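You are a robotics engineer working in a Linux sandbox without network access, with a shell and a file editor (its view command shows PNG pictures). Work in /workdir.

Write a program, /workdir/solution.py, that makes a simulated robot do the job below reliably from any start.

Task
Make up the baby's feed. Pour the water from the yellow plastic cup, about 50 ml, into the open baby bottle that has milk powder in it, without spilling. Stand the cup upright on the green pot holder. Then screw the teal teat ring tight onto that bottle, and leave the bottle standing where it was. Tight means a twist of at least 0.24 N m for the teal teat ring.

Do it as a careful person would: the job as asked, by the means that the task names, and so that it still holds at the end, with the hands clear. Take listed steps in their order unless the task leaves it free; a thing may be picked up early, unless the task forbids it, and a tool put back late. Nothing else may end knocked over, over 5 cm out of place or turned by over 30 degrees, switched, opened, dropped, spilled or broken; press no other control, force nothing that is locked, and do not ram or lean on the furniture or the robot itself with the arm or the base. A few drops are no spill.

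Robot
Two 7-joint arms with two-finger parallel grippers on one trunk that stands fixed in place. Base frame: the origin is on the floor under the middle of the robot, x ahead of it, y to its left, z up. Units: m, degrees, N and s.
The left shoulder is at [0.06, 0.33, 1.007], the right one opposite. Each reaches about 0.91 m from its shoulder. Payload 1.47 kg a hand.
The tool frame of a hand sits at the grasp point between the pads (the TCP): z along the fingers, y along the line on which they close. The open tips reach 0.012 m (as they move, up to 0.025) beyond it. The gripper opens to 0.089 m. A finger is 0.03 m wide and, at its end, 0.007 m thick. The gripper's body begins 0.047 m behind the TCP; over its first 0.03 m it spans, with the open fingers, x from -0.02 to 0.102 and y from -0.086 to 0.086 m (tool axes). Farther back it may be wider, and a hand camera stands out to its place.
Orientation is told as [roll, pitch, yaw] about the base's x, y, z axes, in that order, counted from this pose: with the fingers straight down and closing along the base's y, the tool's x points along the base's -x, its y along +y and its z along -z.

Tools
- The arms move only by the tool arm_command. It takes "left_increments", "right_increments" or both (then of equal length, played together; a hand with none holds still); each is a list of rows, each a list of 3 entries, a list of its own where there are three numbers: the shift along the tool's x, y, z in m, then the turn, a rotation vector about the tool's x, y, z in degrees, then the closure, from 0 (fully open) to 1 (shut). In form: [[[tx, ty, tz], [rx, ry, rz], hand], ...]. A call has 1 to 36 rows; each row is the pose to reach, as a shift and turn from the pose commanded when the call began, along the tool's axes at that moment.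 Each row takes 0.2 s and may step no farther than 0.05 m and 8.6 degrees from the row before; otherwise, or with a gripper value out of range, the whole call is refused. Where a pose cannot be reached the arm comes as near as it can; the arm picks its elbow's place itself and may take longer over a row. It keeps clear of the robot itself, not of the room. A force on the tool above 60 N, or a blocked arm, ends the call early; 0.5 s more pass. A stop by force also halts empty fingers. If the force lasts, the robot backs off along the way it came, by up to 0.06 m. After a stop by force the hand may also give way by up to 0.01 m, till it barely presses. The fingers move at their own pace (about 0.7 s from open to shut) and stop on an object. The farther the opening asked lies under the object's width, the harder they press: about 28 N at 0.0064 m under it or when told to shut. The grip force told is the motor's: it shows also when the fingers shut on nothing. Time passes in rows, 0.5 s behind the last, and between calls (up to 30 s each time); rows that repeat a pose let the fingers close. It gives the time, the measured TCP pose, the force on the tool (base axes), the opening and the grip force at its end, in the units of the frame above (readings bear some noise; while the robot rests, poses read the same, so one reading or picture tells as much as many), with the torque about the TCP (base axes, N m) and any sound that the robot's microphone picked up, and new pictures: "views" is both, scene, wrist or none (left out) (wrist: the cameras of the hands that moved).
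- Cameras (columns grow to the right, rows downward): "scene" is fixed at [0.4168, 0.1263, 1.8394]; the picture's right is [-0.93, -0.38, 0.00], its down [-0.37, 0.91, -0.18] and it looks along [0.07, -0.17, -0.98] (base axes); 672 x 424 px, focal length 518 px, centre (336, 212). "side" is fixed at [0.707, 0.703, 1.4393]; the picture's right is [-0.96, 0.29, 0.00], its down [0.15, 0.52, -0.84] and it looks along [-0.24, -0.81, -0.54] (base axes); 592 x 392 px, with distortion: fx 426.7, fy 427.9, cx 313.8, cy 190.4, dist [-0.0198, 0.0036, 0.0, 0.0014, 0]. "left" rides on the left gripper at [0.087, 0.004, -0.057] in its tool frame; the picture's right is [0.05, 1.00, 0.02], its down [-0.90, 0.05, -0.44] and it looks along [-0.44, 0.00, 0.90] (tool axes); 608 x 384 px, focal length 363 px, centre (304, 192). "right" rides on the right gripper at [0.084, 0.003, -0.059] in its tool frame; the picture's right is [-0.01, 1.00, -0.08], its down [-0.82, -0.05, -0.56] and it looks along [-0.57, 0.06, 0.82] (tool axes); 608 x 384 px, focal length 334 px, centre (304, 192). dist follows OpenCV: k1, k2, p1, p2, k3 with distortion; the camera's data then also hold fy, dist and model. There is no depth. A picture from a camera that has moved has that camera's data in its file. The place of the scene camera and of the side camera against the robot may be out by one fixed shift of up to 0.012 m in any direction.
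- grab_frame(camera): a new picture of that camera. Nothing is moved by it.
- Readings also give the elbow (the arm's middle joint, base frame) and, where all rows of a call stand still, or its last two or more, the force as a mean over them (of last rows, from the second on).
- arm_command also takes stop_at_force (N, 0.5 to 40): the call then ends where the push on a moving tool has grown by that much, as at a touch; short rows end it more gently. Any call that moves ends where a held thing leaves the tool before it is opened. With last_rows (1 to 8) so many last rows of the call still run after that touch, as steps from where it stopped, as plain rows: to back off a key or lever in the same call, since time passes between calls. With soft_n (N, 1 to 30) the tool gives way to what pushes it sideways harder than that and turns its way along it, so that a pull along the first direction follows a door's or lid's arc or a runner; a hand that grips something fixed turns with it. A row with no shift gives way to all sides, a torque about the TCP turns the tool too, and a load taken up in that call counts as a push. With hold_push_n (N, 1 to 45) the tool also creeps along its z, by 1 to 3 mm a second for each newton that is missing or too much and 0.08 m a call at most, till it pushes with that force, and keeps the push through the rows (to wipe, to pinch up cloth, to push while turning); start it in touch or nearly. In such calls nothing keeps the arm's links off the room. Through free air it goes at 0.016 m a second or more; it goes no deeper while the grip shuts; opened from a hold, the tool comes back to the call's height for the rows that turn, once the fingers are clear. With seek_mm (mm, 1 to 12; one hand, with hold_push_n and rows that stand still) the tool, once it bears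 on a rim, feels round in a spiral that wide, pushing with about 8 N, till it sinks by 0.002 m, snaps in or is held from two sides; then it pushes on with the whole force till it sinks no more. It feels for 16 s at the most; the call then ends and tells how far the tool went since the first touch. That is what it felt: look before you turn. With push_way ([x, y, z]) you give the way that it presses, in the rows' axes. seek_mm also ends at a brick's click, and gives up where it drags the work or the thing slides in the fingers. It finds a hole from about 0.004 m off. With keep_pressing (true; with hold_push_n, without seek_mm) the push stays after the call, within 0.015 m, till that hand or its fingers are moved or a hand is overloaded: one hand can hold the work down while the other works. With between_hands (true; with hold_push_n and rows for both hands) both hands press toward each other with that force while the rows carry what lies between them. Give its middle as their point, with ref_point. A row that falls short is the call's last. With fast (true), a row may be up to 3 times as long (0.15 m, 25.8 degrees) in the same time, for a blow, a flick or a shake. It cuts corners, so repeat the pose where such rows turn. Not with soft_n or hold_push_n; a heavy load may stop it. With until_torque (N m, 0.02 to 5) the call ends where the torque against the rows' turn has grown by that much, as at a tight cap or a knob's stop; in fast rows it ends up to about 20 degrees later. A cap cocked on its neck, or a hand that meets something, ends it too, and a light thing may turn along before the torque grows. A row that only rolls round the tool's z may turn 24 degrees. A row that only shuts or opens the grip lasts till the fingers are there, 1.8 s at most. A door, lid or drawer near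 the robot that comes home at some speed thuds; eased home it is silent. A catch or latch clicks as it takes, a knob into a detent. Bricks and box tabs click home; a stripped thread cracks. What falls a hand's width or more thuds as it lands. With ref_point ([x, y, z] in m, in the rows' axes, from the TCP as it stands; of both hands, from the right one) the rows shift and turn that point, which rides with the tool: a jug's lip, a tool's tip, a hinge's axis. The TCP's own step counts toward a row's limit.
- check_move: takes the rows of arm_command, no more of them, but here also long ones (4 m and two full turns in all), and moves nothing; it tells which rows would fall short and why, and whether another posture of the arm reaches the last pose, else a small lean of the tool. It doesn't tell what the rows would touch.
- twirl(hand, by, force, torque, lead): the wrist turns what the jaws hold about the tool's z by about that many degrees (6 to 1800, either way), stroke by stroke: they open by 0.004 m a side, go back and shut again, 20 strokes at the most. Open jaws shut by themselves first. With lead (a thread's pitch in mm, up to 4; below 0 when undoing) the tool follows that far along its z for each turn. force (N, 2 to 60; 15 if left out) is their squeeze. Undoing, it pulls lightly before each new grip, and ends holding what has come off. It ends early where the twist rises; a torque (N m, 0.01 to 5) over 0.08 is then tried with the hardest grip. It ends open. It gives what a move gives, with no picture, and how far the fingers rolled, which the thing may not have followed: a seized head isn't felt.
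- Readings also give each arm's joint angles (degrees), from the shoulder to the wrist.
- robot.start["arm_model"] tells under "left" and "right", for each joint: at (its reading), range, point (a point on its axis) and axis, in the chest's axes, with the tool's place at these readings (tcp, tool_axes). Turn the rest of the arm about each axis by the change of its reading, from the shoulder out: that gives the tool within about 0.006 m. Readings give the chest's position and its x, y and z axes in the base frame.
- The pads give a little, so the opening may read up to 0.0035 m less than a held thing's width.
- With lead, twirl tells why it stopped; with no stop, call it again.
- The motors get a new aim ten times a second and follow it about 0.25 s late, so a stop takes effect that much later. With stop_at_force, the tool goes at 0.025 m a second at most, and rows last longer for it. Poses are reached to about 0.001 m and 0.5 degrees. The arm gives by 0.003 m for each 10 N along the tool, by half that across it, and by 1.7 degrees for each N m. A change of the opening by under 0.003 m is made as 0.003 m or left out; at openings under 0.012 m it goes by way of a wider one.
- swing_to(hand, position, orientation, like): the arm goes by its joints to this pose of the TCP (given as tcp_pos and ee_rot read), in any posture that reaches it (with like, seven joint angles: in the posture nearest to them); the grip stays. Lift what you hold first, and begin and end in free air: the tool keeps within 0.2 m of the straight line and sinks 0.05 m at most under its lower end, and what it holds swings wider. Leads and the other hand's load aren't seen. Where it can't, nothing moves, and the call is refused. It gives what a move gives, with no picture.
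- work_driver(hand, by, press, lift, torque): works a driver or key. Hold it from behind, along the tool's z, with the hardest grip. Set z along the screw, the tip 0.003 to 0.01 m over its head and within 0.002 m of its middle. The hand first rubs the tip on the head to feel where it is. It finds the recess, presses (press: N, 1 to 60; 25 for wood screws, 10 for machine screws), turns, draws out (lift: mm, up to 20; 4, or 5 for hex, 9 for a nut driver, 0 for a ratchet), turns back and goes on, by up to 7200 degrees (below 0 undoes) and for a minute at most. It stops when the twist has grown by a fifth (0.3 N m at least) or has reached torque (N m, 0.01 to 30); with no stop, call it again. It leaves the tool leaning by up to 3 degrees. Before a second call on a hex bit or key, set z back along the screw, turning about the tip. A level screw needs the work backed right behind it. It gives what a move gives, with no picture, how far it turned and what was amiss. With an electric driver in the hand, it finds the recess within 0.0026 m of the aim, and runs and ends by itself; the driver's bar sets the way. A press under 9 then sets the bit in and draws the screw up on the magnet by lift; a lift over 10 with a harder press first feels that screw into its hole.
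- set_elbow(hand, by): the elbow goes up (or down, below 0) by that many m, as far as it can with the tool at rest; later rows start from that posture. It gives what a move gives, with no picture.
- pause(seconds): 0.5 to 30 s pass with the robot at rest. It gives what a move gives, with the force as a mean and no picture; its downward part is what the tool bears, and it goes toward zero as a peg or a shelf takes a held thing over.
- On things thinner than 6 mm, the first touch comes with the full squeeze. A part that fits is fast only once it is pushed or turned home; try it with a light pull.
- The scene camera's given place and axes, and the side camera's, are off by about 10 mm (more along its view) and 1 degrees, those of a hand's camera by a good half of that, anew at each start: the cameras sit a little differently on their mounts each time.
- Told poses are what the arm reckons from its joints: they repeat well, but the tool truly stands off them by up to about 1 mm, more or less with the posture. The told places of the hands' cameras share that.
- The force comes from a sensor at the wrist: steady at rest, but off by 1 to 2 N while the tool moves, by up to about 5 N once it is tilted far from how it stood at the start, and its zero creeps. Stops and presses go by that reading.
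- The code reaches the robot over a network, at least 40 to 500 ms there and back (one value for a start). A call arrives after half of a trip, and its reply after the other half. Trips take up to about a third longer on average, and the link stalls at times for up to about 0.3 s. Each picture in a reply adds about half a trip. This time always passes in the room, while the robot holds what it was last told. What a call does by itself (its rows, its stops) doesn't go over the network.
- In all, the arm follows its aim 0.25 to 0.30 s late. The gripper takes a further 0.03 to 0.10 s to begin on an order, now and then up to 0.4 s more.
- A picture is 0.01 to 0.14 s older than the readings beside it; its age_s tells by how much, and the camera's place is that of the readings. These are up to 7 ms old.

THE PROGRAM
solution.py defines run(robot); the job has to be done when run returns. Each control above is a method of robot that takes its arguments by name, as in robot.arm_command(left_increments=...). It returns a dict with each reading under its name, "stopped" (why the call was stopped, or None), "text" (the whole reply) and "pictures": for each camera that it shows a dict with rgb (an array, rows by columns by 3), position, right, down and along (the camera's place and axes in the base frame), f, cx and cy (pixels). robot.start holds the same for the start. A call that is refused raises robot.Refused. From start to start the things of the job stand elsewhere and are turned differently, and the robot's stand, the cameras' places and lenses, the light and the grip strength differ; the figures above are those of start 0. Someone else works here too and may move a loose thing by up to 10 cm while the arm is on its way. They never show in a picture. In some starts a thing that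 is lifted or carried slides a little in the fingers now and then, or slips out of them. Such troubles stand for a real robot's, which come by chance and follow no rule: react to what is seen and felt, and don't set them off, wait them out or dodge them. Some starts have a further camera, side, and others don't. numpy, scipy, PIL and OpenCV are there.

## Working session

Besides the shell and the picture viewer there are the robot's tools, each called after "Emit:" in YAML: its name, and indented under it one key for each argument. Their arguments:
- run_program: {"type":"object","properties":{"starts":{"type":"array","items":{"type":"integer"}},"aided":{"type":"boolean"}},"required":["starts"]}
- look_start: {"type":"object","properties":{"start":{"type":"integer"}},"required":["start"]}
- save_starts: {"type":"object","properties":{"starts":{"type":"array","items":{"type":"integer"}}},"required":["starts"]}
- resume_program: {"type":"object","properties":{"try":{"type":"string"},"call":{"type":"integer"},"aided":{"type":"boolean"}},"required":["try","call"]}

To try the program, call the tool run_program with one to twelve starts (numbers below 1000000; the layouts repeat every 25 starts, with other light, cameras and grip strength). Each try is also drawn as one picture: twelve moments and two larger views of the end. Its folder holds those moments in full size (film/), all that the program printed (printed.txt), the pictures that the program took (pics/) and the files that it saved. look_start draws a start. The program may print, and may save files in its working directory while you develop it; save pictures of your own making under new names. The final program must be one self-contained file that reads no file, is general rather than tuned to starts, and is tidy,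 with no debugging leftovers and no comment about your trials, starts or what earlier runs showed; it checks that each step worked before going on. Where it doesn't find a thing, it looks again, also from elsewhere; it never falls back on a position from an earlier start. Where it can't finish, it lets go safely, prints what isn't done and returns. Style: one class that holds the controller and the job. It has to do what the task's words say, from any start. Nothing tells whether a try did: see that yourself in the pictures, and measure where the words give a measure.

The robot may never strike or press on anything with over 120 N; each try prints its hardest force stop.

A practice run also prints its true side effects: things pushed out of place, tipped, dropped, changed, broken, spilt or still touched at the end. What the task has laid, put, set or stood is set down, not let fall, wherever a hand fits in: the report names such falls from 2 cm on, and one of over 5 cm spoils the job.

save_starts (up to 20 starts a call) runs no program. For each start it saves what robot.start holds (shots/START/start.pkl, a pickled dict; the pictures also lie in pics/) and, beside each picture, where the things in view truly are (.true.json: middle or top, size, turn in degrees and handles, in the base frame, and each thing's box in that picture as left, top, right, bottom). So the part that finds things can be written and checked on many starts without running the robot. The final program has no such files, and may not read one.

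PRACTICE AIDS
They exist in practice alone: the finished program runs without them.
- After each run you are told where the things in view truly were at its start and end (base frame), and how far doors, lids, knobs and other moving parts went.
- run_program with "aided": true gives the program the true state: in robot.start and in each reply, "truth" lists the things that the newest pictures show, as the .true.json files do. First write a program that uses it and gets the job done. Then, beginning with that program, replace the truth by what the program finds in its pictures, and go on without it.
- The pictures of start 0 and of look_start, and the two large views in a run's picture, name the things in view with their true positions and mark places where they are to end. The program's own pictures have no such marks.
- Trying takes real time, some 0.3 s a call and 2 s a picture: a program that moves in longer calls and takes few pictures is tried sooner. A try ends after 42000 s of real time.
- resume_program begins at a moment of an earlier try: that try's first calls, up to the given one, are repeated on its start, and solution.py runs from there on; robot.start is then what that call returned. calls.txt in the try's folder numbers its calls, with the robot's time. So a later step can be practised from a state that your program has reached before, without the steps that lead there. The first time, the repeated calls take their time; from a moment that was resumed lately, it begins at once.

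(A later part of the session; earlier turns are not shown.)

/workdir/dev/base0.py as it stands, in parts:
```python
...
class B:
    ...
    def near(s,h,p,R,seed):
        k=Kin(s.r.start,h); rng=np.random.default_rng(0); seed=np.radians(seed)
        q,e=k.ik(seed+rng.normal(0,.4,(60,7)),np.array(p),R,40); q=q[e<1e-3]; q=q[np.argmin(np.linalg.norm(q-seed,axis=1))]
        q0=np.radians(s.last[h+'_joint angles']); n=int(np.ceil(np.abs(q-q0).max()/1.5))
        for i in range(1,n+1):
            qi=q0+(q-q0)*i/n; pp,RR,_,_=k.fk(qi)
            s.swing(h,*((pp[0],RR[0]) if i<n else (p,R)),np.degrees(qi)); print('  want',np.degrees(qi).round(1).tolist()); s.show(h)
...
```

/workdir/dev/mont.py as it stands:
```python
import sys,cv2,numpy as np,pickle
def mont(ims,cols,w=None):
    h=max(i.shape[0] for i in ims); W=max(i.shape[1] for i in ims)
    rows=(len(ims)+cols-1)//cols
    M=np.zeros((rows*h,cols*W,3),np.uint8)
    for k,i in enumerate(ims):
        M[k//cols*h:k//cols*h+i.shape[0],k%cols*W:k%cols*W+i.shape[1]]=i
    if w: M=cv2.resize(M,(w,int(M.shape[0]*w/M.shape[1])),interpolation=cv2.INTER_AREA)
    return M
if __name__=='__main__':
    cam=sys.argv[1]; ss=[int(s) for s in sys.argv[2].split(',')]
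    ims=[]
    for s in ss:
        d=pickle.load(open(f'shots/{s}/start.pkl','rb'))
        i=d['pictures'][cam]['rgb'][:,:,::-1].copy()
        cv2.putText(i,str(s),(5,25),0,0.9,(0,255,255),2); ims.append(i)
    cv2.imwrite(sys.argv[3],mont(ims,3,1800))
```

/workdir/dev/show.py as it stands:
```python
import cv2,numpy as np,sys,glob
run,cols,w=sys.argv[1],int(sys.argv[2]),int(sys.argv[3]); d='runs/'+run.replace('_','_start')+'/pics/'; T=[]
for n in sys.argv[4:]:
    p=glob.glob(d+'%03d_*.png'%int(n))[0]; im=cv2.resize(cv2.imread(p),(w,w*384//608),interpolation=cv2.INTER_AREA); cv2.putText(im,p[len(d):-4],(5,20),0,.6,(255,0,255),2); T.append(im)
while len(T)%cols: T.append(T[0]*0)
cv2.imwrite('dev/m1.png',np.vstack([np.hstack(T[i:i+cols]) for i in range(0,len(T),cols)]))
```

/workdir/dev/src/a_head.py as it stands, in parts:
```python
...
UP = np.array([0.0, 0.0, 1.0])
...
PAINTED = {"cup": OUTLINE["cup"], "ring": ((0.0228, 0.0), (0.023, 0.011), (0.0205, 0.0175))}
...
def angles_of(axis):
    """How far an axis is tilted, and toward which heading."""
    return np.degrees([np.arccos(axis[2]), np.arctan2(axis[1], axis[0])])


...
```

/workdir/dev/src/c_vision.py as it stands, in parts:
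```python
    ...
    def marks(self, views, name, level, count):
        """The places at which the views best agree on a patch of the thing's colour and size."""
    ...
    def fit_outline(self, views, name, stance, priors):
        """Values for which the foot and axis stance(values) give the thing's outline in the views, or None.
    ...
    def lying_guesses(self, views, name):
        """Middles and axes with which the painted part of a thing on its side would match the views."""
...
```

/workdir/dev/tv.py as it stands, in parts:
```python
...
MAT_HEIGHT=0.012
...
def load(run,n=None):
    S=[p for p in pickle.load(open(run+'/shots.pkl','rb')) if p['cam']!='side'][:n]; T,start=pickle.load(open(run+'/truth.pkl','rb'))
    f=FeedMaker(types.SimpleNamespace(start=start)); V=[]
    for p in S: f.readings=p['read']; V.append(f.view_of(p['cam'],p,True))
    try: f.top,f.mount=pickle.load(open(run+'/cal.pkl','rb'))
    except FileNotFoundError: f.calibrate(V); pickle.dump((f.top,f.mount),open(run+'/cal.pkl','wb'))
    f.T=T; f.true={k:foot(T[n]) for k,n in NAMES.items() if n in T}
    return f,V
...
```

View /workdir/dev/m1.png

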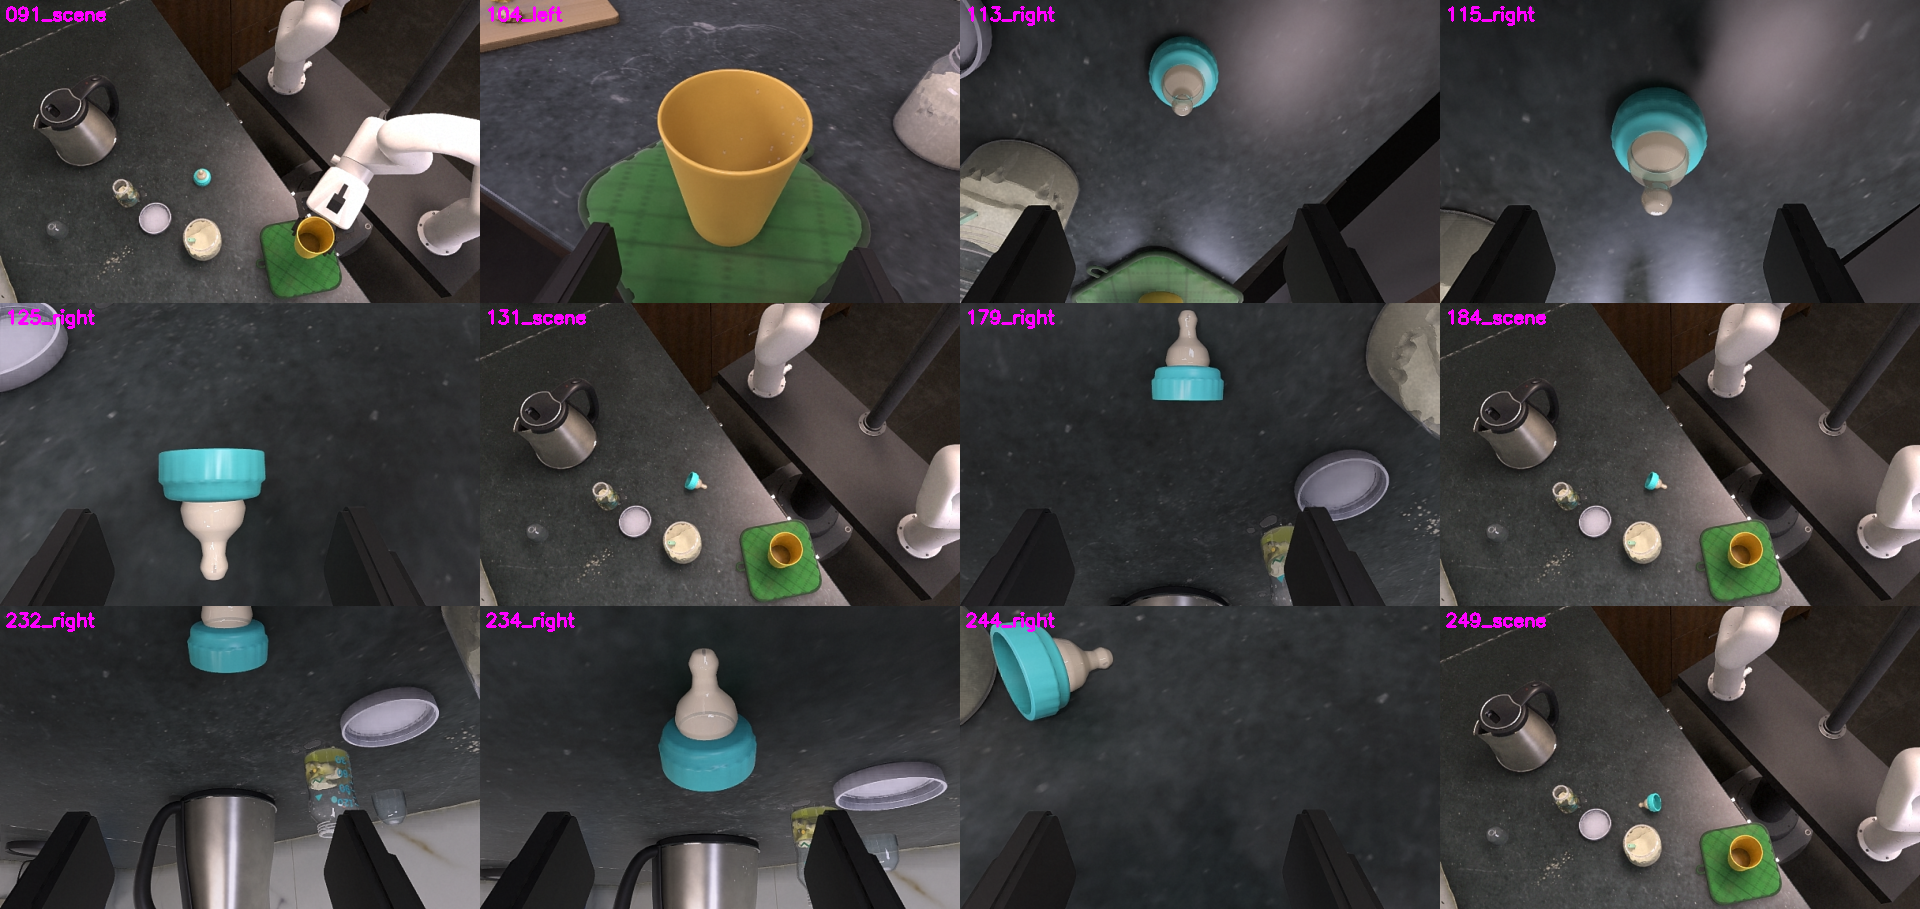

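```bash
cd /workdir && python dev/show.py 038_5018 4 480 4 57 60 88 246 256 301 315 320 365 367 375; cat runs/038_start5022/pics/006_left.json; python - <<'EOF'
import cv2,numpy as np,glob
P=sorted(glob.glob('/workdir/runs/038_start5018/pics/*_scene.png'))
a=cv2.imread(P[1],0).astype(np.float32); H,W=a.shape; s=W/640
x0,x1,y0,y1=[int(v*s) for v in (105,210,105,240)]
for p in P+sorted(glob.glob('/workdir/runs/038_start5018/film/*')):
    b=cv2.imread(p,0)
    if b is None or b.shape!=a.shape: continue
    r=cv2.matchTemplate(b.astype(np.float32)[y0-12:y1+12,x0-12:x1+12],a[y0:y1,x0:x1],cv2.TM_CCOEFF_NORMED); print(p.split('/')[-1],np.array(np.unravel_index(r.argmax(),r.shape))-12,'%.2f'%r.max())
EOF
sed -n 551,594p solution.py
```

```text
{"position": [0.5348, 0.5093, 1.3733], "right": [0.4414, -0.8973, -0.0088], "down": [-0.8801, -0.431, -0.199], "along": [0.1747, 0.0955, -0.98], "f": 334.1, "cx": 304.0, "cy": 192.0, "age_s": 0.041}000_scene.png [0 0] 0.95
004_scene.png [0 0] 1.00
088_scene.png [0 0] 1.00
114_scene.png [0 0] 1.00
256_scene.png [0 0] 1.00
320_scene.png [-4 -2] 0.90

    def look(self, camera, learn_cast=False):
        return self.view_of(camera, self.robot.grab_frame(camera=camera)["pictures"][camera], learn_cast)

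    def view_of(self, camera, picture, learn_cast):
        """A picture without its colour cast, with the camera's data and a mask of what the robot leaves in sight."""
        rgb, f, cx, cy = picture["rgb"], picture["f"], picture["cx"], picture["cy"]
        if picture.get("dist") is not None:
            lens = np.array([[f, 0, cx], [0, picture.get("fy", f), cy], [0, 0, 1.0]])
            rgb = cv2.undistort(rgb, lens, np.array(picture["dist"]), None, np.array([[f, 0, cx], [0, f, cy], lens[2]]))
        rgb = rgb.astype(np.float32)
        view = {"camera": camera, "origin": np.array(picture["position"]), "f": f, "centre": np.array([cx, cy]) - 0.5,
                "axes": np.stack([picture["right"], picture["down"], picture["along"]], 1),
                "light": np.log(rgb.mean(2) + 15).astype(np.float16)}
        view["clear"] = self.not_robot(view)
        smooth = cv2.GaussianBlur(rgb, (0, 0), 0.8) + 4
        if learn_cast:
            tints = np.log(smooth[view["clear"] > 0][::7])
            tints -= tints.mean(1, keepdims=True)
            cast = np.zeros(3)
            for radius in (0.3, 0.15, 0.1):
                cast = np.median(np.vstack([tints[np.linalg.norm(tints - cast, axis=1) < radius], cast]), 0)
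            self.casts[camera].append(cast)
        smooth /= np.exp(np.median(self.casts[camera], 0))
        view["white"] = np.log(smooth.min(2) + 15).astype(np.float16)
        view["hsv"] = cv2.cvtColor(smooth, cv2.COLOR_RGB2HSV).astype(np.float16)
        return view

    def not_robot(self, view):
        clear, camera = np.ones(view["light"].shape, np.uint8), view["camera"]
        if camera in HANDS and self.holder("cup") != camera:
            pose, half = self.measured(camera), self.width(camera) / 2
            tip = 0.033 - 0.38 * half
            finger = np.array(list(itertools.product((-0.019, 0.019), (half - 0.002, half + 0.018), (-0.03, tip))))
            for side in (1, -1):
                clear *= 1 - self.covered(view, finger * [1, side, 1] @ axes_of(pose).T + pose[:3])
        if camera not in HANDS:
            for hand in HANDS:
                centres, radii = self.body(hand, self.posture(hand), self.width(hand))
                sizes = view["f"] * radii / np.linalg.norm(centres[0] - view["origin"], axis=1)
                for (column, row), size in zip(self.project(view, centres[0]), sizes):
                    cv2.circle(clear, (int(column), int(row)), int(size) + 3, 0, -1)
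        return clear
```

View /workdir/dev/m1.png

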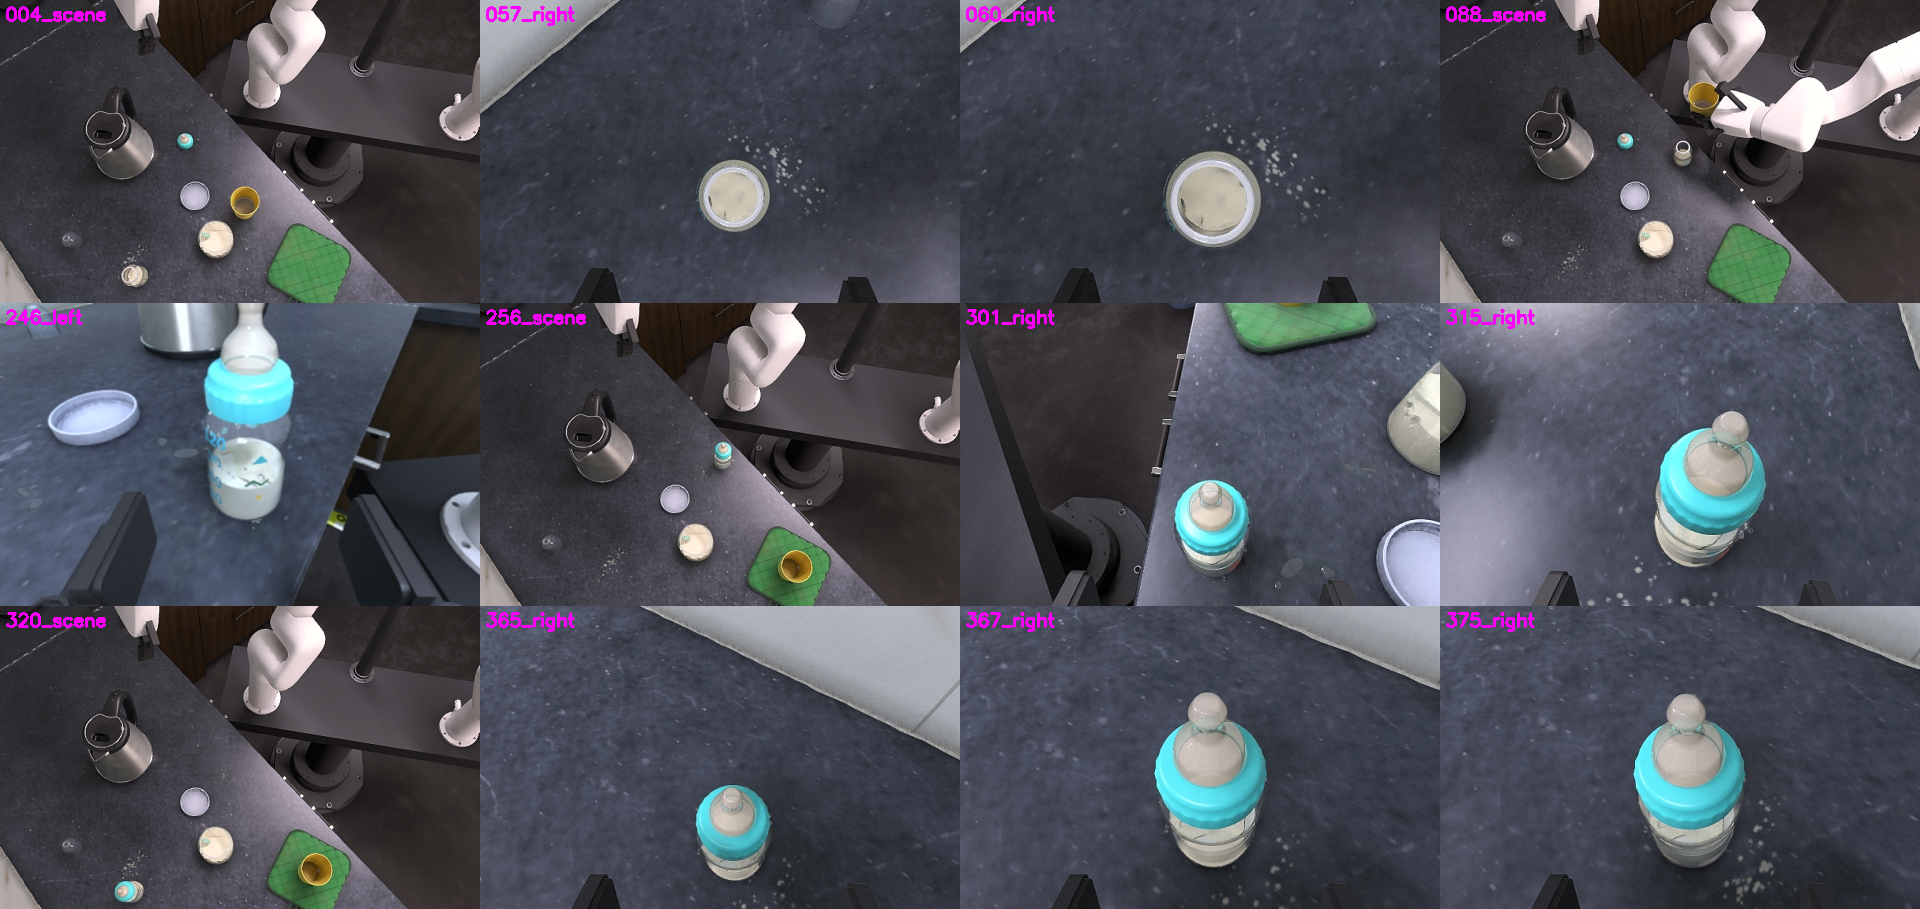

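```bash
cd /workdir && cp solution.py /tmp/sol_037.py && cat dev/build.sh && cat dev/recorder.py && sh dev/build.sh
```

```text
cd /workdir; cat dev/src/*.py > solution.py; [ "$1" = final ] || cat dev/recorder.py >> solution.py; python -m py_compile solution.py; wc -l solution.py


import pickle, traceback, time, functools
np.set_printoptions(precision=1, suppress=True, linewidth=250)
NAMES={'cup':'plastic cup','bottle':'baby bottle','ring':'teal teat ring','jar':'milk powder jar','mat':'pot holder'}
class Spy:
    def __init__(s,robot): s.robot=robot; s.start=robot.start; s.Refused=robot.Refused; s.T={}; s.shots=[]; s.last=robot.start; s.out=open('log.txt','w'); s.raw=open('raw.txt','w')
    def log(s,*a): print('%.0f'%s.last['time_s'],*a,file=s.out,flush=True); print('#',*a,file=s.raw)
    def __getattr__(s,n):
        def call(**k):
            try: r=getattr(s.robot,n)(**k)
            except s.Refused as e: s.log('REFUSED',n,e,k.get('hand'),np.array(k.get('like',[])),s.last.get(str(k.get('hand'))+'_joint angles')); raise
            s.n=getattr(s,'count',0)+1; s.count=s.n
            for t in r.get('truth') or []: s.T[t['name']]=t
            if n=='grab_frame':
                p=dict(r['pictures'][k['camera']]); p.update(cam=k['camera'],truth=r.get('truth'),read={a:b for a,b in s.last.items() if a not in('pictures','truth','text','arm_model')},tag=[x.name for x in traceback.extract_stack() if x.name not in('call','look','w','run','work','<listcomp>','<module>')][-3:]); s.shots.append(p)
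            else:
                s.last=r; h=k.get('hand') or next((a.split('_')[0] for a in k if a.endswith('increments')),s.h); s.h=h
                print(s.n,r['time_s'],n[:5],h[0],*[r[h+x] for x in('_tcp_pos','_ee_rot','_force','_ft_torque','_grip_width','_grasp_force')],np.array(r[h+'_joint angles']).astype(int),r['stopped'] or '',file=s.raw,flush=True)
                extra={a:b for a,b in r.items() if not a.startswith(('left','right','chest','text','truth','pictures','time_s','stopped'))}
                if extra: s.log('EXTRA',extra)
                if n=='swing_to' and np.abs(np.array(k['like'])-r[h+'_joint angles']).max()>15: s.log('SWING OFF',h,np.array(k['like']),r[h+'_joint angles'])
            return r
        return call
    count=0; h='left'
def run(robot):
    global ATTEMPTS; ATTEMPTS=4
    spy=Spy(robot); f=FeedMaker(spy); f.quality=0; t0=time.time()
    def err(n,p): return None if p is None or NAMES[n] not in spy.T else (p[:2]-spy.T[NAMES[n]]['centre'][:2])*1e3
    def hook(name,after=None,before=None):
        g=getattr(f,name)
        def w(*a,**k):
            if before: spy.log(name,'call',spy.count,'pic',len(spy.shots),*before(*a))
            r=g(*a,**k)
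            if after and not (name=='find' and r is not None): spy.log(' ',name,*after(r,*a))
            return r
        setattr(f,name,w)
    def mapped(r,*a):
        if f.surveys==1:
            pickle.dump((f.top,f.mount),open('cal.pkl','wb')); pickle.dump((f.place,f.distances.astype(np.float16),f.from_edge),open('map.pkl','wb')); pickle.dump((spy.T,{k:v for k,v in robot.start.items() if k!='pictures'}),open('truth.pkl','wb'))
        return ['top %.4f'%f.top,spy.T and spy.T['milk powder jar']['foot_top_z'][0],*[x for n,p in f.place.items() for x in(n,(p[:2]*1e3).astype(int),err(n,p))]]
    def loaded(r,h,*a):
        L=f.held[h]; P=f.measured(h); t=spy.T.get(NAMES[L.name]); ax=axes_of(P)@upright(L.dip)
        return [L.name,L.foot*1e3,'dip%.1f q%.1f w%.1f'%(L.dip,f.quality,f.width(h)*1e3)]+([] if not t else ['err',(foot_of(P,L)+ax*t['size'][2]/2-t['centre'])*1e3,'tilt %.1f/%s'%(np.degrees(np.arccos(ax[2])),t['tilt'])])
    hook('map_obstacles',mapped); hook('update_load',loaded)
    hook('refit',lambda r,v,n,near:[n,'pic',len(spy.shots)-1,None if r is None else (r-near)[:2]*1e3,'err',err(n,r),'q%.2f'%f.quality])
    hook('grasp',lambda r,w:['w%.1f'%(f.width(w.hand)*1e3)],lambda w:[w.load.name,w.hand,'%.1f'%w.cost,w.path[-1,3:],np.degrees(w.posture).astype(int)])
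    hook('shift',None,lambda n,p,*a:[n,p*1e3]); hook('empty_cup',None,lambda h,o:[np.array(o)*[1,1,100]]); hook('seat',None,lambda *a:[])
    hook('touch_down',lambda r,h,z,*a:['%.1f'%((f.aim[h][2]-z)*1e3)]); hook('screw',lambda r,*a:[f.readings[spy.h+'_ft_torque'],'%.0f'%f.ring_turn],lambda *a:[])
    hook('water_share',lambda r,h:['%.2f'%r]); hook('clear_hands',None,lambda:[]); hook('find',lambda r,v,n:[n,None] if r is None else [n])
    if 'experiment' in globals(): experiment(f,spy)
    try: f.run()
    except StopAsyncIteration: print('experiment over')
    finally:
        spy.log('end real %.0f'%(time.time()-t0)); pickle.dump(spy.shots,open('shots.pkl','wb'))
1637 solution.py
```

Emit:
run_program:
  starts: [5018,5022]
  aided: true

```text
start 5018: the program ran to its end; ended at 575 s after 291 calls; force stops 0; side effects: none; picture: runs/039_start5018/film.png
truly, at the start (base frame, m): plastic cup middle [0.487, -0.319, 0.892], turned 70.0 degrees; baby bottle middle [0.711, -0.562, 0.888], turned 79.0 degrees; pot holder middle [0.608, -0.127, 0.847], turned -109.0 degrees; kettle lid middle [0.384, -0.689, 1.026], turned to -0.0 degrees (shut 0.0, open 80.0); kettle switch middle [0.277, -0.694, 1.03], turned to 0.0 degrees (shut 0.0, open 12.0); teal teat ring middle [0.321, -0.524, 0.869], turned -141.0 degrees; electric kettle middle [0.357, -0.69, 0.938], turned -177.0 degrees; jar lid middle [0.478, -0.46, 0.849], turned -174.0 degrees; milk powder jar middle [0.587, -0.377, 0.889], turned 180.0 degrees; measuring scoop middle [0.584, -0.398, 0.882], turned 89.0 degrees
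truly, at the end (base frame, m): plastic cup middle [0.609, -0.127, 0.902], turned 39.0 degrees; baby bottle middle [0.71, -0.56, 0.888], turned 70.0 degrees; pot holder middle [0.608, -0.127, 0.847], turned -109.0 degrees; kettle switch middle [0.263, -0.688, 1.03], turned to 0.0 degrees (shut 0.0, open 12.0); kettle lid middle [0.368, -0.704, 1.026], turned to -0.0 degrees (shut 0.0, open 80.0); electric kettle middle [0.342, -0.7, 0.938], turned 172.0 degrees
truly, parts that move: kettle lid turns from 0 (shut) to 80 (open) degrees: -0 at the start, -0 to -0 on the way, -0 at the end; kettle switch turns from 0 (shut) to 12 (open) degrees: 0 at the start, 0 to 0 on the way, 0 at the end; right socket switch turns from -7 (shut) to 7 (open) degrees: -7 at the start, -7 to -7 on the way, -7 at the end; left socket switch turns from -7 (shut) to 7 (open) degrees: -7 at the start, -7 to -7 on the way, -7 at the end; right middle cupboard door turns from 0 (shut) to 92 (open) degrees: 0 at the start, 0 to 0 on the way, 0 at the end
The ring is tight at 0.44 N m after 793 degrees.
Trouble: the right arm found no clear way
The feed is made up.

start 5022: the program ran to its end; ended at 629 s after 314 calls; force stops 0; side effects: none; picture: runs/039_start5022/film.png
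truly, at the start (base frame, m): plastic cup middle [0.475, -0.078, 0.895], turned 2.0 degrees; baby bottle middle [0.693, -0.249, 0.891], turned 159.0 degrees; pot holder middle [0.439, 0.144, 0.85], turned -118.0 degrees; milk powder jar middle [0.607, -0.033, 0.892], turned -105.0 degrees; measuring scoop middle [0.626, -0.041, 0.885], turned 164.0 degrees; kettle switch middle [0.591, -0.486, 1.033], turned to 0.0 degrees (shut 0.0, open 12.0); teal teat ring middle [0.508, -0.176, 0.872], turned -108.0 degrees
truly, at the end (base frame, m): plastic cup middle [0.436, 0.138, 0.905], turned 19.0 degrees; baby bottle middle [0.691, -0.25, 0.891], turned 167.0 degrees; pot holder middle [0.439, 0.144, 0.85], turned -118.0 degrees; kettle switch middle [0.591, -0.486, 1.033], turned to 0.0 degrees (shut 0.0, open 12.0)
truly, parts that move: kettle switch turns from 0 (shut) to 12 (open) degrees: 0 at the start, 0 to 0 on the way, 0 at the end; kettle lid turns from 0 (shut) to 80 (open) degrees: -0 at the start, -0 to -0 on the way, -0 at the end; right socket switch turns from -7 (shut) to 7 (open) degrees: -7 at the start, -7 to -7 on the way, -7 at the end; left socket switch turns from -7 (shut) to 7 (open) degrees: -7 at the start, -7 to -7 on the way, -7 at the end; sink light switch turns from -7 (shut) to 7 (open) degrees: -7 at the start, -7 to -7 on the way, -7 at the end; right middle cupboard door turns from 0 (shut) to 92 (open) degrees: 0 at the start, 0 to 0 on the way, 0 at the end
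Trouble: the ring is not where it was expected
The ring is tight at 0.45 N m after 793 degrees.
The feed is made up.
```

```bash
cd /workdir && grep -v "update_load\|water_share\|refit" runs/039_start5018/log.txt | cut -c1-200; echo; grep -v "update_load\|water_share" runs/039_start5022/log.txt | cut -c1-200 | head -32; cat > dev/t5.py <<'EOF'
import sys; sys.path.insert(0,'dev')
exec(open('dev/tv.py').read())
f,V=load('runs/039_start5022',19)
def cands(views,name):
    middle = f.top + PAINTED[name][-1][1] / 2
    guesses = [(np.r_[near[:2], middle + base], UP) for near in f.marks(views, name, f.top + 0.008, 3) for base in (0, MAT_HEIGHT)]
    for middle,guess in guesses+list(f.lying_guesses(views,name)):
        def stance(values):
            axis = Rotation.from_rotvec(values[3:]).apply(guess)
            return middle + values[:3] - PAINTED[name][-1][1] / 2 * axis, axis
        v,s=f.fit_outline(views,name,stance,np.array([0.05, 0.05, 0.01, 0.3, 0.3, 0.3]))
        print(' ',middle*1e3,angles_of(guess),s,None if v is None else (v[:3]*1e3,angles_of(stance(v)[1]),(stance(v)[0]-f.true[name])*1e3))
cands(V,'ring')
EOF
python dev/t5.py
```

```text
61   map_obstacles top 0.8400 0.842 mat [ 608 -124] [0.9 2.4] cup [ 487 -318] [0.7 0.2] bottle [ 711 -560] [0.4 1.3] jar [ 595 -369] [8. 7.] ring [ 321 -523] [0.8 0.5]
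61 shift call 41 pic 19 bottle [ 340. -350.  840.]
61 grasp call 41 pic 19 bottle right 1.4 [-79.5   0.   55. ] [-13  38   4  80 -43  56  92]
106   grasp w49.9
118   touch_down 0.8
127 grasp call 59 pic 22 cup left 1.6 [-71.6   0.   26. ] [  54   42    3   82  122   14 -131]
147   grasp w68.9
160 empty_cup call 75 pic 26 [-112.5   -1.    12.5]
207   touch_down -2.7
217 grasp call 104 pic 35 bottle left 2.9 [-97.5   0.    8. ] [  51   40    7   98  125   49 -150]
239   grasp w50.8
239 grasp call 113 pic 37 ring right 2.8 [98.5  0.  90. ] [ -36  -18    0  154    0   44 -134]
254   grasp w45.5
268 seat call 125 pic 39
274   touch_down 0.6
277 EXTRA {'the right tool went since the first touch': [0.0001, -0.0004, -0.0067]}
277 screw call 133 pic 43
404   screw [0.01, 0.05, 0.45] 793
422 shift call 210 pic 45 bottle [ 711.4 -560.7  840. ]
422 grasp call 210 pic 45 bottle right 2.8 [-78.6   0.   55. ] [ 149   49 -126  162    3   53   87]
428 clear_hands call 213 pic 45
485   map_obstacles top 0.8401 0.842 mat [ 609 -124] [2.  2.2] cup [ 609 -127] [ 0.8 -0.3] bottle [ 340 -349] [-0.  -0.5] jar [ 375 -639] [-212. -263.]
485 shift call 253 pic 64 bottle [ 711.4 -560.7  840. ]
485 grasp call 253 pic 64 bottle right 2.6 [56.  0. 33.] [ -50  -23    5  166   61   72 -141]
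512   grasp w49.9
523 EXTRA {'the right forearm leant on something, up to 4 N': ''}
526 EXTRA {'the right forearm leant on something, up to 56 N': '', 'hardest press of base, trunk or arm so far': '45 N', 'stops so far': 1}
530 EXTRA {'the right forearm leant on something, up to 52 N': '', 'hardest press of base, trunk or arm so far': '50 N', 'stops so far': 2}
535 EXTRA {'the right forearm leant on something, up to 60 N': '', 'hardest press of base, trunk or arm so far': '56 N', 'stops so far': 2}
535   touch_down -1.6
537 EXTRA {'hardest press of base, trunk or arm so far': '56 N', 'stops so far': 2}
539 EXTRA {'the right forearm leant on something, up to 18 N': '', 'hardest press of base, trunk or arm so far': '56 N', 'stops so far': 2}
541 EXTRA {'hardest press of base, trunk or arm so far': '56 N', 'stops so far': 2}
543 EXTRA {'hardest press of base, trunk or arm so far': '56 N', 'stops so far': 2}
545 EXTRA {'hardest press of base, trunk or arm so far': '56 N', 'stops so far': 2}
545 shift call 273 pic 67 bottle [ 711.4 -560.7  840. ]
545 grasp call 273 pic 67 bottle right 0.5 [-4.6  0.  33. ] [ -20   33    2   96  118   12 -127]
548 EXTRA {'hardest press of base, trunk or arm so far': '56 N', 'stops so far': 2}
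549 EXTRA {'hardest press of base, trunk or arm so far': '56 N', 'stops so far': 2}
550 EXTRA {'hardest press of base, trunk or arm so far': '56 N', 'stops so far': 2}
552 EXTRA {'hardest press of base, trunk or arm so far': '56 N', 'stops so far': 2}
553 EXTRA {'hardest press of base, trunk or arm so far': '56 N', 'stops so far': 2}
557 EXTRA {'hardest press of base, trunk or arm so far': '56 N', 'stops so far': 2}
558 EXTRA {'hardest press of base, trunk or arm so far': '56 N', 'stops so far': 2}
558   grasp w48.8
560 EXTRA {'hardest press of base, trunk or arm so far': '56 N', 'stops so far': 2}
561 EXTRA {'hardest press of base, trunk or arm so far': '56 N', 'stops so far': 2}
565 EXTRA {'hardest press of base, trunk or arm so far': '56 N', 'stops so far': 2}
565   touch_down -0.8
567 EXTRA {'hardest press of base, trunk or arm so far': '56 N', 'stops so far': 2}
569 EXTRA {'hardest press of base, trunk or arm so far': '56 N', 'stops so far': 2}
571 EXTRA {'hardest press of base, trunk or arm so far': '56 N', 'stops so far': 2}
573 EXTRA {'hardest press of base, trunk or arm so far': '56 N', 'stops so far': 2}
575 EXTRA {'hardest press of base, trunk or arm so far': '56 N', 'stops so far': 2}
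575 end real 2204

63   map_obstacles top 0.8436 0.845 mat [439 139] [ 0.1 -4.3] cup [473 -77] [-1.6  0.5] bottle [ 690 -248] [-2.4  0.3] jar [605 -29] [-2.  3.] ring [ 504 -170] [-3.9  5.3]
63 grasp call 41 pic 19 cup left 1.9 [ 0.4  0.  20. ] [ 67  18  -6 124 -99  55 141]
102   refit cup pic 19 [2.  0.5] err [0.4 1. ] q0.00
104   refit cup pic 20 [-0.2 -0.2] err [0.2 0.7] q0.00
104   refit cup pic 20 [-0.1  0.1] err [0.2 0.8] q0.00
109   grasp w66.7
120   refit bottle pic 22 [-4.5  1.1] err [-6.8  1.4] q0.00
126 empty_cup call 59 pic 23 [-27.5   1.   12.5]
168   refit mat pic 29 [-1.5 -2.3] err [-1.4 -6.6] q0.00
179   touch_down 0.7
185   refit cup pic 31 [-1.6  1.3] err [0.  0.6] q0.00
189 shift call 90 pic 32 ring [ 500.  -170.   843.6]
189 grasp call 90 pic 32 ring right 0.9 [-71.1   0.   95. ] [ 15   8   1 125   6  47  83]
199   refit ring pic 32 [-0.2  9.1] err [-4.1 14.4] q0.00
200   refit ring pic 33 [-0.5  1. ] err [-4.7 15.4] q0.00
200   refit ring pic 33 [ 0.2 -0.4] err [-4.5 15. ] q0.00
207   grasp w45.1
218   touch_down -2.2
224   refit ring pic 34 None err None q0.00
224 clear_hands call 107 pic 35
289   map_obstacles top 0.8437 0.845 mat [438 141] [-0.2 -2.8] cup [435 136] [-0.4 -1.2] bottle [ 693 -249] [ 0.6 -0.5] jar [600 -29] [-7.  3.] ring [ 495 -164] [ 15.9 -19.2]
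289 shift call 149 pic 54 ring [ 520.  -170.   843.7]
289 grasp call 149 pic 54 ring right 1.0 [-53.3   0.   35. ] [ 53  14 -10 126 -59  66 136]
314   refit ring pic 54 [1.2 1.7] err [ 17.  -17.5] q0.00
316   refit ring pic 55 [-0.7  0.9] err [ 16.3 -16.6] q0.00
316   refit ring pic 55 [ 0.4 -0.4] err [ 16.8 -17.1] q0.00
322   grasp w45.6
331   touch_down 3.2
337   refit ring pic 56 [  9.7 -11.1] err [-2.3  3.9] q0.00
340 shift call 167 pic 57 bottle [420.  -90.  843.7]
340 grasp call 167 pic 57 bottle right 1.1 [-52.8   0.   55. ] [ 13  27   3  95 -44  52  96]
348   refit bottle pic 57 [0.9 1.6] err [1.5 1.1] q0.00
  [ 505.  -175.   852.4] [0. 0.] 89 (array([ 2.2, -2.8, -3.7]), array([43.6, 11.5]), array([-6.7, -3. , -2.7]))
  [ 505.  -175.   864.4] [0. 0.] 93 (array([  1.9,  -2.9, -17.5]), array([47.8, 14.4]), array([-7.4, -3.5, -4.1]))
  [ 505.  -175.   867.6] [115. -90.] 106 (array([  1.3,  -2. , -15. ]), array([130.4, -71.1]), array([-3.9,  5.3, 13.3]))
```

```bash
cd /workdir; ls runs/*/log.txt | wc -l; grep -l "leant\|hardest press" runs/*/log.txt; grep -h "EXTRA" runs/*/log.txt | sed 's/[-0-9.]\+//g' | sort | uniq -c | sort -rn | cut -c1-200 | head -20; grep -A16 "grasp call 253" runs/039_start5018/raw.txt | grep -v "^#" | cut -c1-220; grep -A40 "grasp call 253" runs/039_start5018/raw.txt | grep -v "^#" | sed -n '10,16p' | cut -c1-260; sed -n 237,307p solution.py; sed -n 1060,1108p solution.py
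```

```text
87
runs/039_start5018/log.txt
     41  EXTRA {"left joints allow a turn about the tool's z of": [, ]}
     21  EXTRA {'the right tool went since the first touch': [, , ]}
     21  EXTRA {"right joints allow a turn about the tool's z of": [, ]}
     19  EXTRA {'hardest press of base, trunk or arm so far': ' N', 'stops so far': }
      4  EXTRA {'the right forearm leant on something, up to  N': '', 'hardest press of base, trunk or arm so far': ' N', 'stops so far': }
      3  EXTRA {'the left tool went since the first touch': [, , ]}
      2  EXTRA {'heard': 'thud'}
      1  EXTRA {'the right forearm leant on something, up to  N': ''}
      1  EXTRA {'heard': 'thud, thud'}
254 500.2 swing r [0.2879, -0.4935, 1.1397] [-18.1, 17.9, -176.6] [0.3, -0.1, 0.3] [-0.02, 0.05, 0.02] 0.0704 0.1 [-56 -34   0 121  23  99 -60] 
255 502.2 swing r [0.3052, -0.4024, 1.0705] [0.2, 57.1, -123.9] [0.0, -0.2, 0.5] [-0.04, 0.04, 0.01] 0.0704 0.0 [ -55  -38   -7  146   45  100 -119] 
256 503.3 arm_c r [0.3052, -0.4025, 1.0704] [0.1, 57.1, -124.0] [0.1, -0.1, 0.3] [-0.03, 0.04, 0.01] 0.0803 0.0 [ -55  -38   -7  146   45  100 -119] 
257 504.7 arm_c r [0.305, -0.4018, 0.9978] [0.1, 57.2, -124.0] [0.3, -0.1, 0.2] [-0.02, 0.07, 0.03] 0.0803 0.1 [ -54  -35   -7  155   45   91 -127] 
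259 506.2 arm_c r [0.305, -0.4022, 0.926] [0.1, 57.2, -124.0] [-0.1, 0.0, 0.2] [-0.04, 0.02, 0.0] 0.0803 0.0 [ -53  -26   -6  160   47   81 -138] 
261 510.3 arm_c r [0.3387, -0.3513, 0.8881] [0.0, 57.0, -124.1] [-0.2, -0.1, 0.2] [-0.04, 0.01, -0.02] 0.0803 0.0 [ -45  -24    0  166   61   70 -140] 
262 511.6 arm_c r [0.3385, -0.3515, 0.8883] [0.0, 57.0, -124.1] [-0.4, -0.3, 1.0] [-0.02, 0.03, -0.01] 0.0499 28.3 [ -45  -24    0  166   61   70 -140] 
263 519.0 arm_c r [0.7087, -0.564, 1.1081] [0.1, 57.0, -123.9] [-0.1, 0.0, -0.7] [-0.04, 0.04, -0.01] 0.0495 27.5 [-40  47   6  42  52  91 -91] 
264 522.7 arm_c r [0.7087, -0.5649, 0.9137] [0.2, 57.0, -123.9] [0.1, -0.1, -0.7] [-0.04, 0.03, 0.01] 0.0495 28.3 [ -40   50    7   66   53   74 -112] 
265 526.2 arm_c r [0.7157, -0.5668, 0.9111] [4.7, 56.7, -119.9] [0.0, -0.1, -0.8] [-0.04, 0.03, 0.01] 0.0493 27.8 [ -40   50    8   66   53   73 -114] stopped in row 15 (right hand): the arm was blocked (forearm on somet
265 526.2 arm_c r [0.7157, -0.5668, 0.9111] [4.7, 56.7, -119.9] [0.0, -0.1, -0.8] [-0.04, 0.03, 0.01] 0.0493 27.8 [ -40   50    8   66   53   73 -114] stopped in row 15 (right hand): the arm was blocked (forearm on something outside); the commanded pose is now
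266 530.2 arm_c r [0.7237, -0.5667, 0.9054] [9.1, 56.4, -115.7] [1.0, 0.6, -0.7] [-0.05, 0.1, 0.04] 0.0493 27.7 [ -40   52    8   65   53   71 -116] stopped in row 18 (right hand): the arm was blocked; the commanded pose is now the measured one
267 535.1 arm_c r [0.7291, -0.5693, 0.8864] [11.2, 56.6, -114.3] [-0.4, 0.3, 5.9] [0.04, 0.16, 0.01] 0.0495 28.0 [ -40   54    9   64   54   69 -118] stopped in row 21 (right hand): the force on the tool changed by as much as was asked; the commanded pose now 
268 536.8 arm_c r [0.729, -0.5695, 0.886] [11.4, 56.4, -114.2] [0.1, -0.1, 0.2] [-0.04, 0.05, 0.01] 0.0807 0.1 [ -40   53    9   65   54   69 -118] 
269 538.9 arm_c r [0.6941, -0.6159, 0.924] [11.5, 56.4, -114.2] [0.0, 0.1, 0.1] [-0.03, 0.04, -0.01] 0.0807 0.0 [ -45   51    8   63   52   76 -117] 
271 540.9 arm_c r [0.6932, -0.6146, 1.07] [11.5, 56.4, -114.2] [0.0, -0.1, -0.1] [-0.01, 0.02, 0.02] 0.0807 0.0 [ -45   47    9   48   50   87 -102] 
272 543.2 swing r [0.5118, -0.6122, 1.2042] [-11.4, 23.9, -172.1] [0.2, 0.1, 0.5] [-0.04, 0.07, -0.01] 0.0807 0.1 [-46   8   3  72  25  92 -51] 
    # ---------------------------------------------------------------- clearance

    @staticmethod
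    def gripper_spheres(opening):
        """Rows of (x, y, z, radius) in the tool frame; the first FINGER_SPHERES are the fingers."""
        half = opening / 2
        paired = [(x, half + 0.005, z, 0.007) for x in (-0.009, 0.009) for z in (0.012, -0.006)]
        paired += [(0, half + 0.009, -0.03, 0.017), (0, 0.6 * half + 0.04, -0.066, 0.021), (0, 0.028, -0.069, 0.023),
                   (0, 0.022, -0.1, 0.032), (0, 0.012, -0.14, 0.04), (0, 0.048, -0.165, 0.015)]
        single = [(0, 0, -0.069, 0.023), (-0.038, 0, -0.092, 0.018), (-0.038, 0, -0.108, 0.018),
                  (0.092, 0, -0.078, 0.02), (0.062, 0, -0.104, 0.014),
                  (0, 0, -0.19, 0.044), (0, 0, -0.23, 0.044), (0, 0, -0.27, 0.046)]
        return np.array([(x, side * y, z, radius) for x, y, z, radius in paired for side in (1, -1)] + single)

    def body(self, hand, postures, opening, load=None):
        """Centres (for each posture) and radii of spheres that cover a gripper, its load and its arm."""
        tcp, tool, points, axes = self.forward(hand, postures)
        riding = self.gripper_spheres(opening)
        if load:
            (low, _), (high, height) = OUTLINE[load.name]
            skin = self.circles([(low, 0), (high, height / 2), (high, height)], load.foot, upright(load.dip), 8)
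            riding = np.vstack([riding, np.pad(np.vstack([skin, load.foot]), ((0, 0), (0, 1)), constant_values=0.003)])
        shoulder, upper, elbow, wrist = (points[:, joint] for joint in (0, 2, 3, 4))
        forearm = axes[:, 4] * np.sign(np.sum(axes[:, 4] * (wrist - elbow), 1, keepdims=True))
        links = [(wrist, 0.048), (wrist + 0.06 * axes[:, 5], 0.048), (wrist + 0.04 * axes[:, 5] - 0.09 * forearm, 0.05),
                 (wrist - 0.17 * forearm, 0.055), (wrist - 0.25 * forearm, 0.06), (wrist - 0.33 * forearm, 0.07),
                 (elbow, 0.1), ((shoulder + upper) / 2, 0.085), (shoulder, 0.1)]
        centres = np.concatenate([tcp[:, None] + riding[:, :3] @ tool.transpose(0, 2, 1),
                                  np.stack([centre for centre, _ in links], 1)], 1)
        return centres, np.r_[riding[:, 3], [radius for _, radius in links]]

    @staticmethod
    def outside_cylinder(points, foot, radius, height, axis=UP):
        """Distance of points from a cylinder; an upright one reaches down to the floor."""
        rise = (points - foot) @ axis
        out = np.linalg.norm(points - foot - rise[..., None] * axis, axis=-1) - radius
        over = rise - height if axis is UP else np.maximum(rise - height, -rise)
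        return np.where((out > 0) & (over > 0), np.hypot(out, over), np.maximum(out, over))

    def cylinder_of(self, name):
        radius, height = OUTLINE[name][1]
        if name == "bottle" and self.tight:
            height = RING_SEATED + OUTLINE["ring"][1][1]
        return self.place[name], radius, height, self.lying.get(name, UP)

    def room(self, points, ignore=()):
        """Distance of points from everything that stands on the counter."""
        index = (points - [MAP_X[0], MAP_Y[0], self.top + 0.005]) / [CELL, CELL, 0.01]
        index = np.moveaxis(index[..., [2, 0, 1]], -1, 0)
        gap = ndimage.map_coordinates(self.distances, index, order=1, mode="nearest")
        for name in (OUTLINE.keys() & self.place.keys()) - set(ignore):
            gap = np.minimum(gap, self.outside_cylinder(points, *self.cylinder_of(name)))
        return gap

    def clearance(self, hand, postures, opening, ignore=(), load=None, partner=None):
        """Least gap between an arm and its surroundings; the counter, which is known best, counts threefold."""
        centres, radii = self.body(hand, postures, opening, load)
        centres, radii = centres[:, :-2], radii[:-2]
        gap = self.room(centres, (*ignore, load.name) if load else ignore)
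        gap = np.minimum(gap, distance(centres, MAST) - 0.04)
        for side in HANDS:
            gap = np.minimum(gap, self.outside_cylinder(centres, self.shoulder(side), 0.11, 0.07))
        other = OTHER[hand]
        others, sizes = partner or self.body(other, self.posture(other), self.width(other), self.held.get(other))
        between = cdist(centres.reshape(-1, 3), others[0, FINGER_SPHERES:]) - sizes[FINGER_SPHERES:]
        gap = np.minimum(gap, between.min(1).reshape(gap.shape))
        heights = centres[..., 2] - radii - self.top
        heights[:, :FINGER_SPHERES] += 0.006
        return np.minimum(gap - radii, 3 * heights).min(1)

    # ---------------------------------------------------------------- planning

    def swing(self, hand, posture, stride=80):
        """Go to a posture by the joints, in stages short enough to keep the arm on that very way."""
        start = self.posture(hand)
        count = int(np.ceil(np.degrees(np.abs(posture - start).max()) / stride - 0.01))
        for stage in np.linspace(start, posture, count + 1)[1:]:
            (tcp,), (tool,), _, _ = self.forward(hand, stage)
            angles = Rotation.from_matrix(tool @ FINGERS_DOWN).as_euler("xyz", degrees=True)
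            self.readings = self.robot.swing_to(hand=hand, position=tcp.tolist(), orientation=angles.tolist(),
                                                like=np.degrees(stage).tolist())
            self.aim[hand] = self.measured(hand) if self.readings["stopped"] else pose_of(tcp, tool)
            if self.readings["stopped"]:
                raise RuntimeError(f"the {hand} arm was stopped: {self.readings['stopped']}")

    def routes(self, hand, goal):
        """Clear ways for an empty hand to a posture, straight or through raised postures, best first."""
        ends = np.array([self.posture(hand), goal])
        bearings = INWARD[hand] * np.radians(self.polar(hand, self.forward(hand, ends)[2][:, 4])[0])
        leaving, arriving = ([np.r_[bearing, lean, 0, PARKED[3], wrist] for lean in (PARKED[1], 0)
                              for wrist in (*ends[:, 4:], PARKED[4:])] + [end + lift for lift in LIFTS]
                             for end, bearing in zip(ends, bearings))
        vias = [()] + [(via,) for via in leaving + arriving] + list(itertools.product(leaving, arriving))
        costs = []
        for via in vias:
            stops = np.array([ends[0], *via, goal])
            postures = np.linspace(stops[:-1], stops[1:], 25).reshape(-1, 7)
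            gaps = self.clearance(hand, postures, OPEN)
            rising = self.forward(hand, postures)[1][:, 2, 2].max()
            cost = np.abs(np.diff(stops, axis=0)).max(1).sum() + 0.3 * len(via) + 20 * max(0, rising)
            clear = gaps.min() >= min(0.03, gaps[0] - 0.003, gaps[-1] - 0.003)
            costs.append(cost + 100 * max(0, 0.07 - gaps.min()) if clear else np.inf)
        return self.ranked(np.array(costs), via=vias)

    def travel(self, hand, goal):
        for stride in (80, 50, 35):
            routes = self.routes(hand, goal)
            if not routes:
                self.move(hand, [shifted(self.aim[hand], 0.04 * UP)])
                continue
            try:
                for posture in [*routes[0].via, goal]:
                    self.swing(hand, posture, stride)
            except self.robot.Refused:
                continue
            if np.degrees(np.abs(self.posture(hand) - goal).max()) < 25:
                return
        raise RuntimeError(f"the {hand} arm found no clear way")

    # ---------------------------------------------------------------- looking
```

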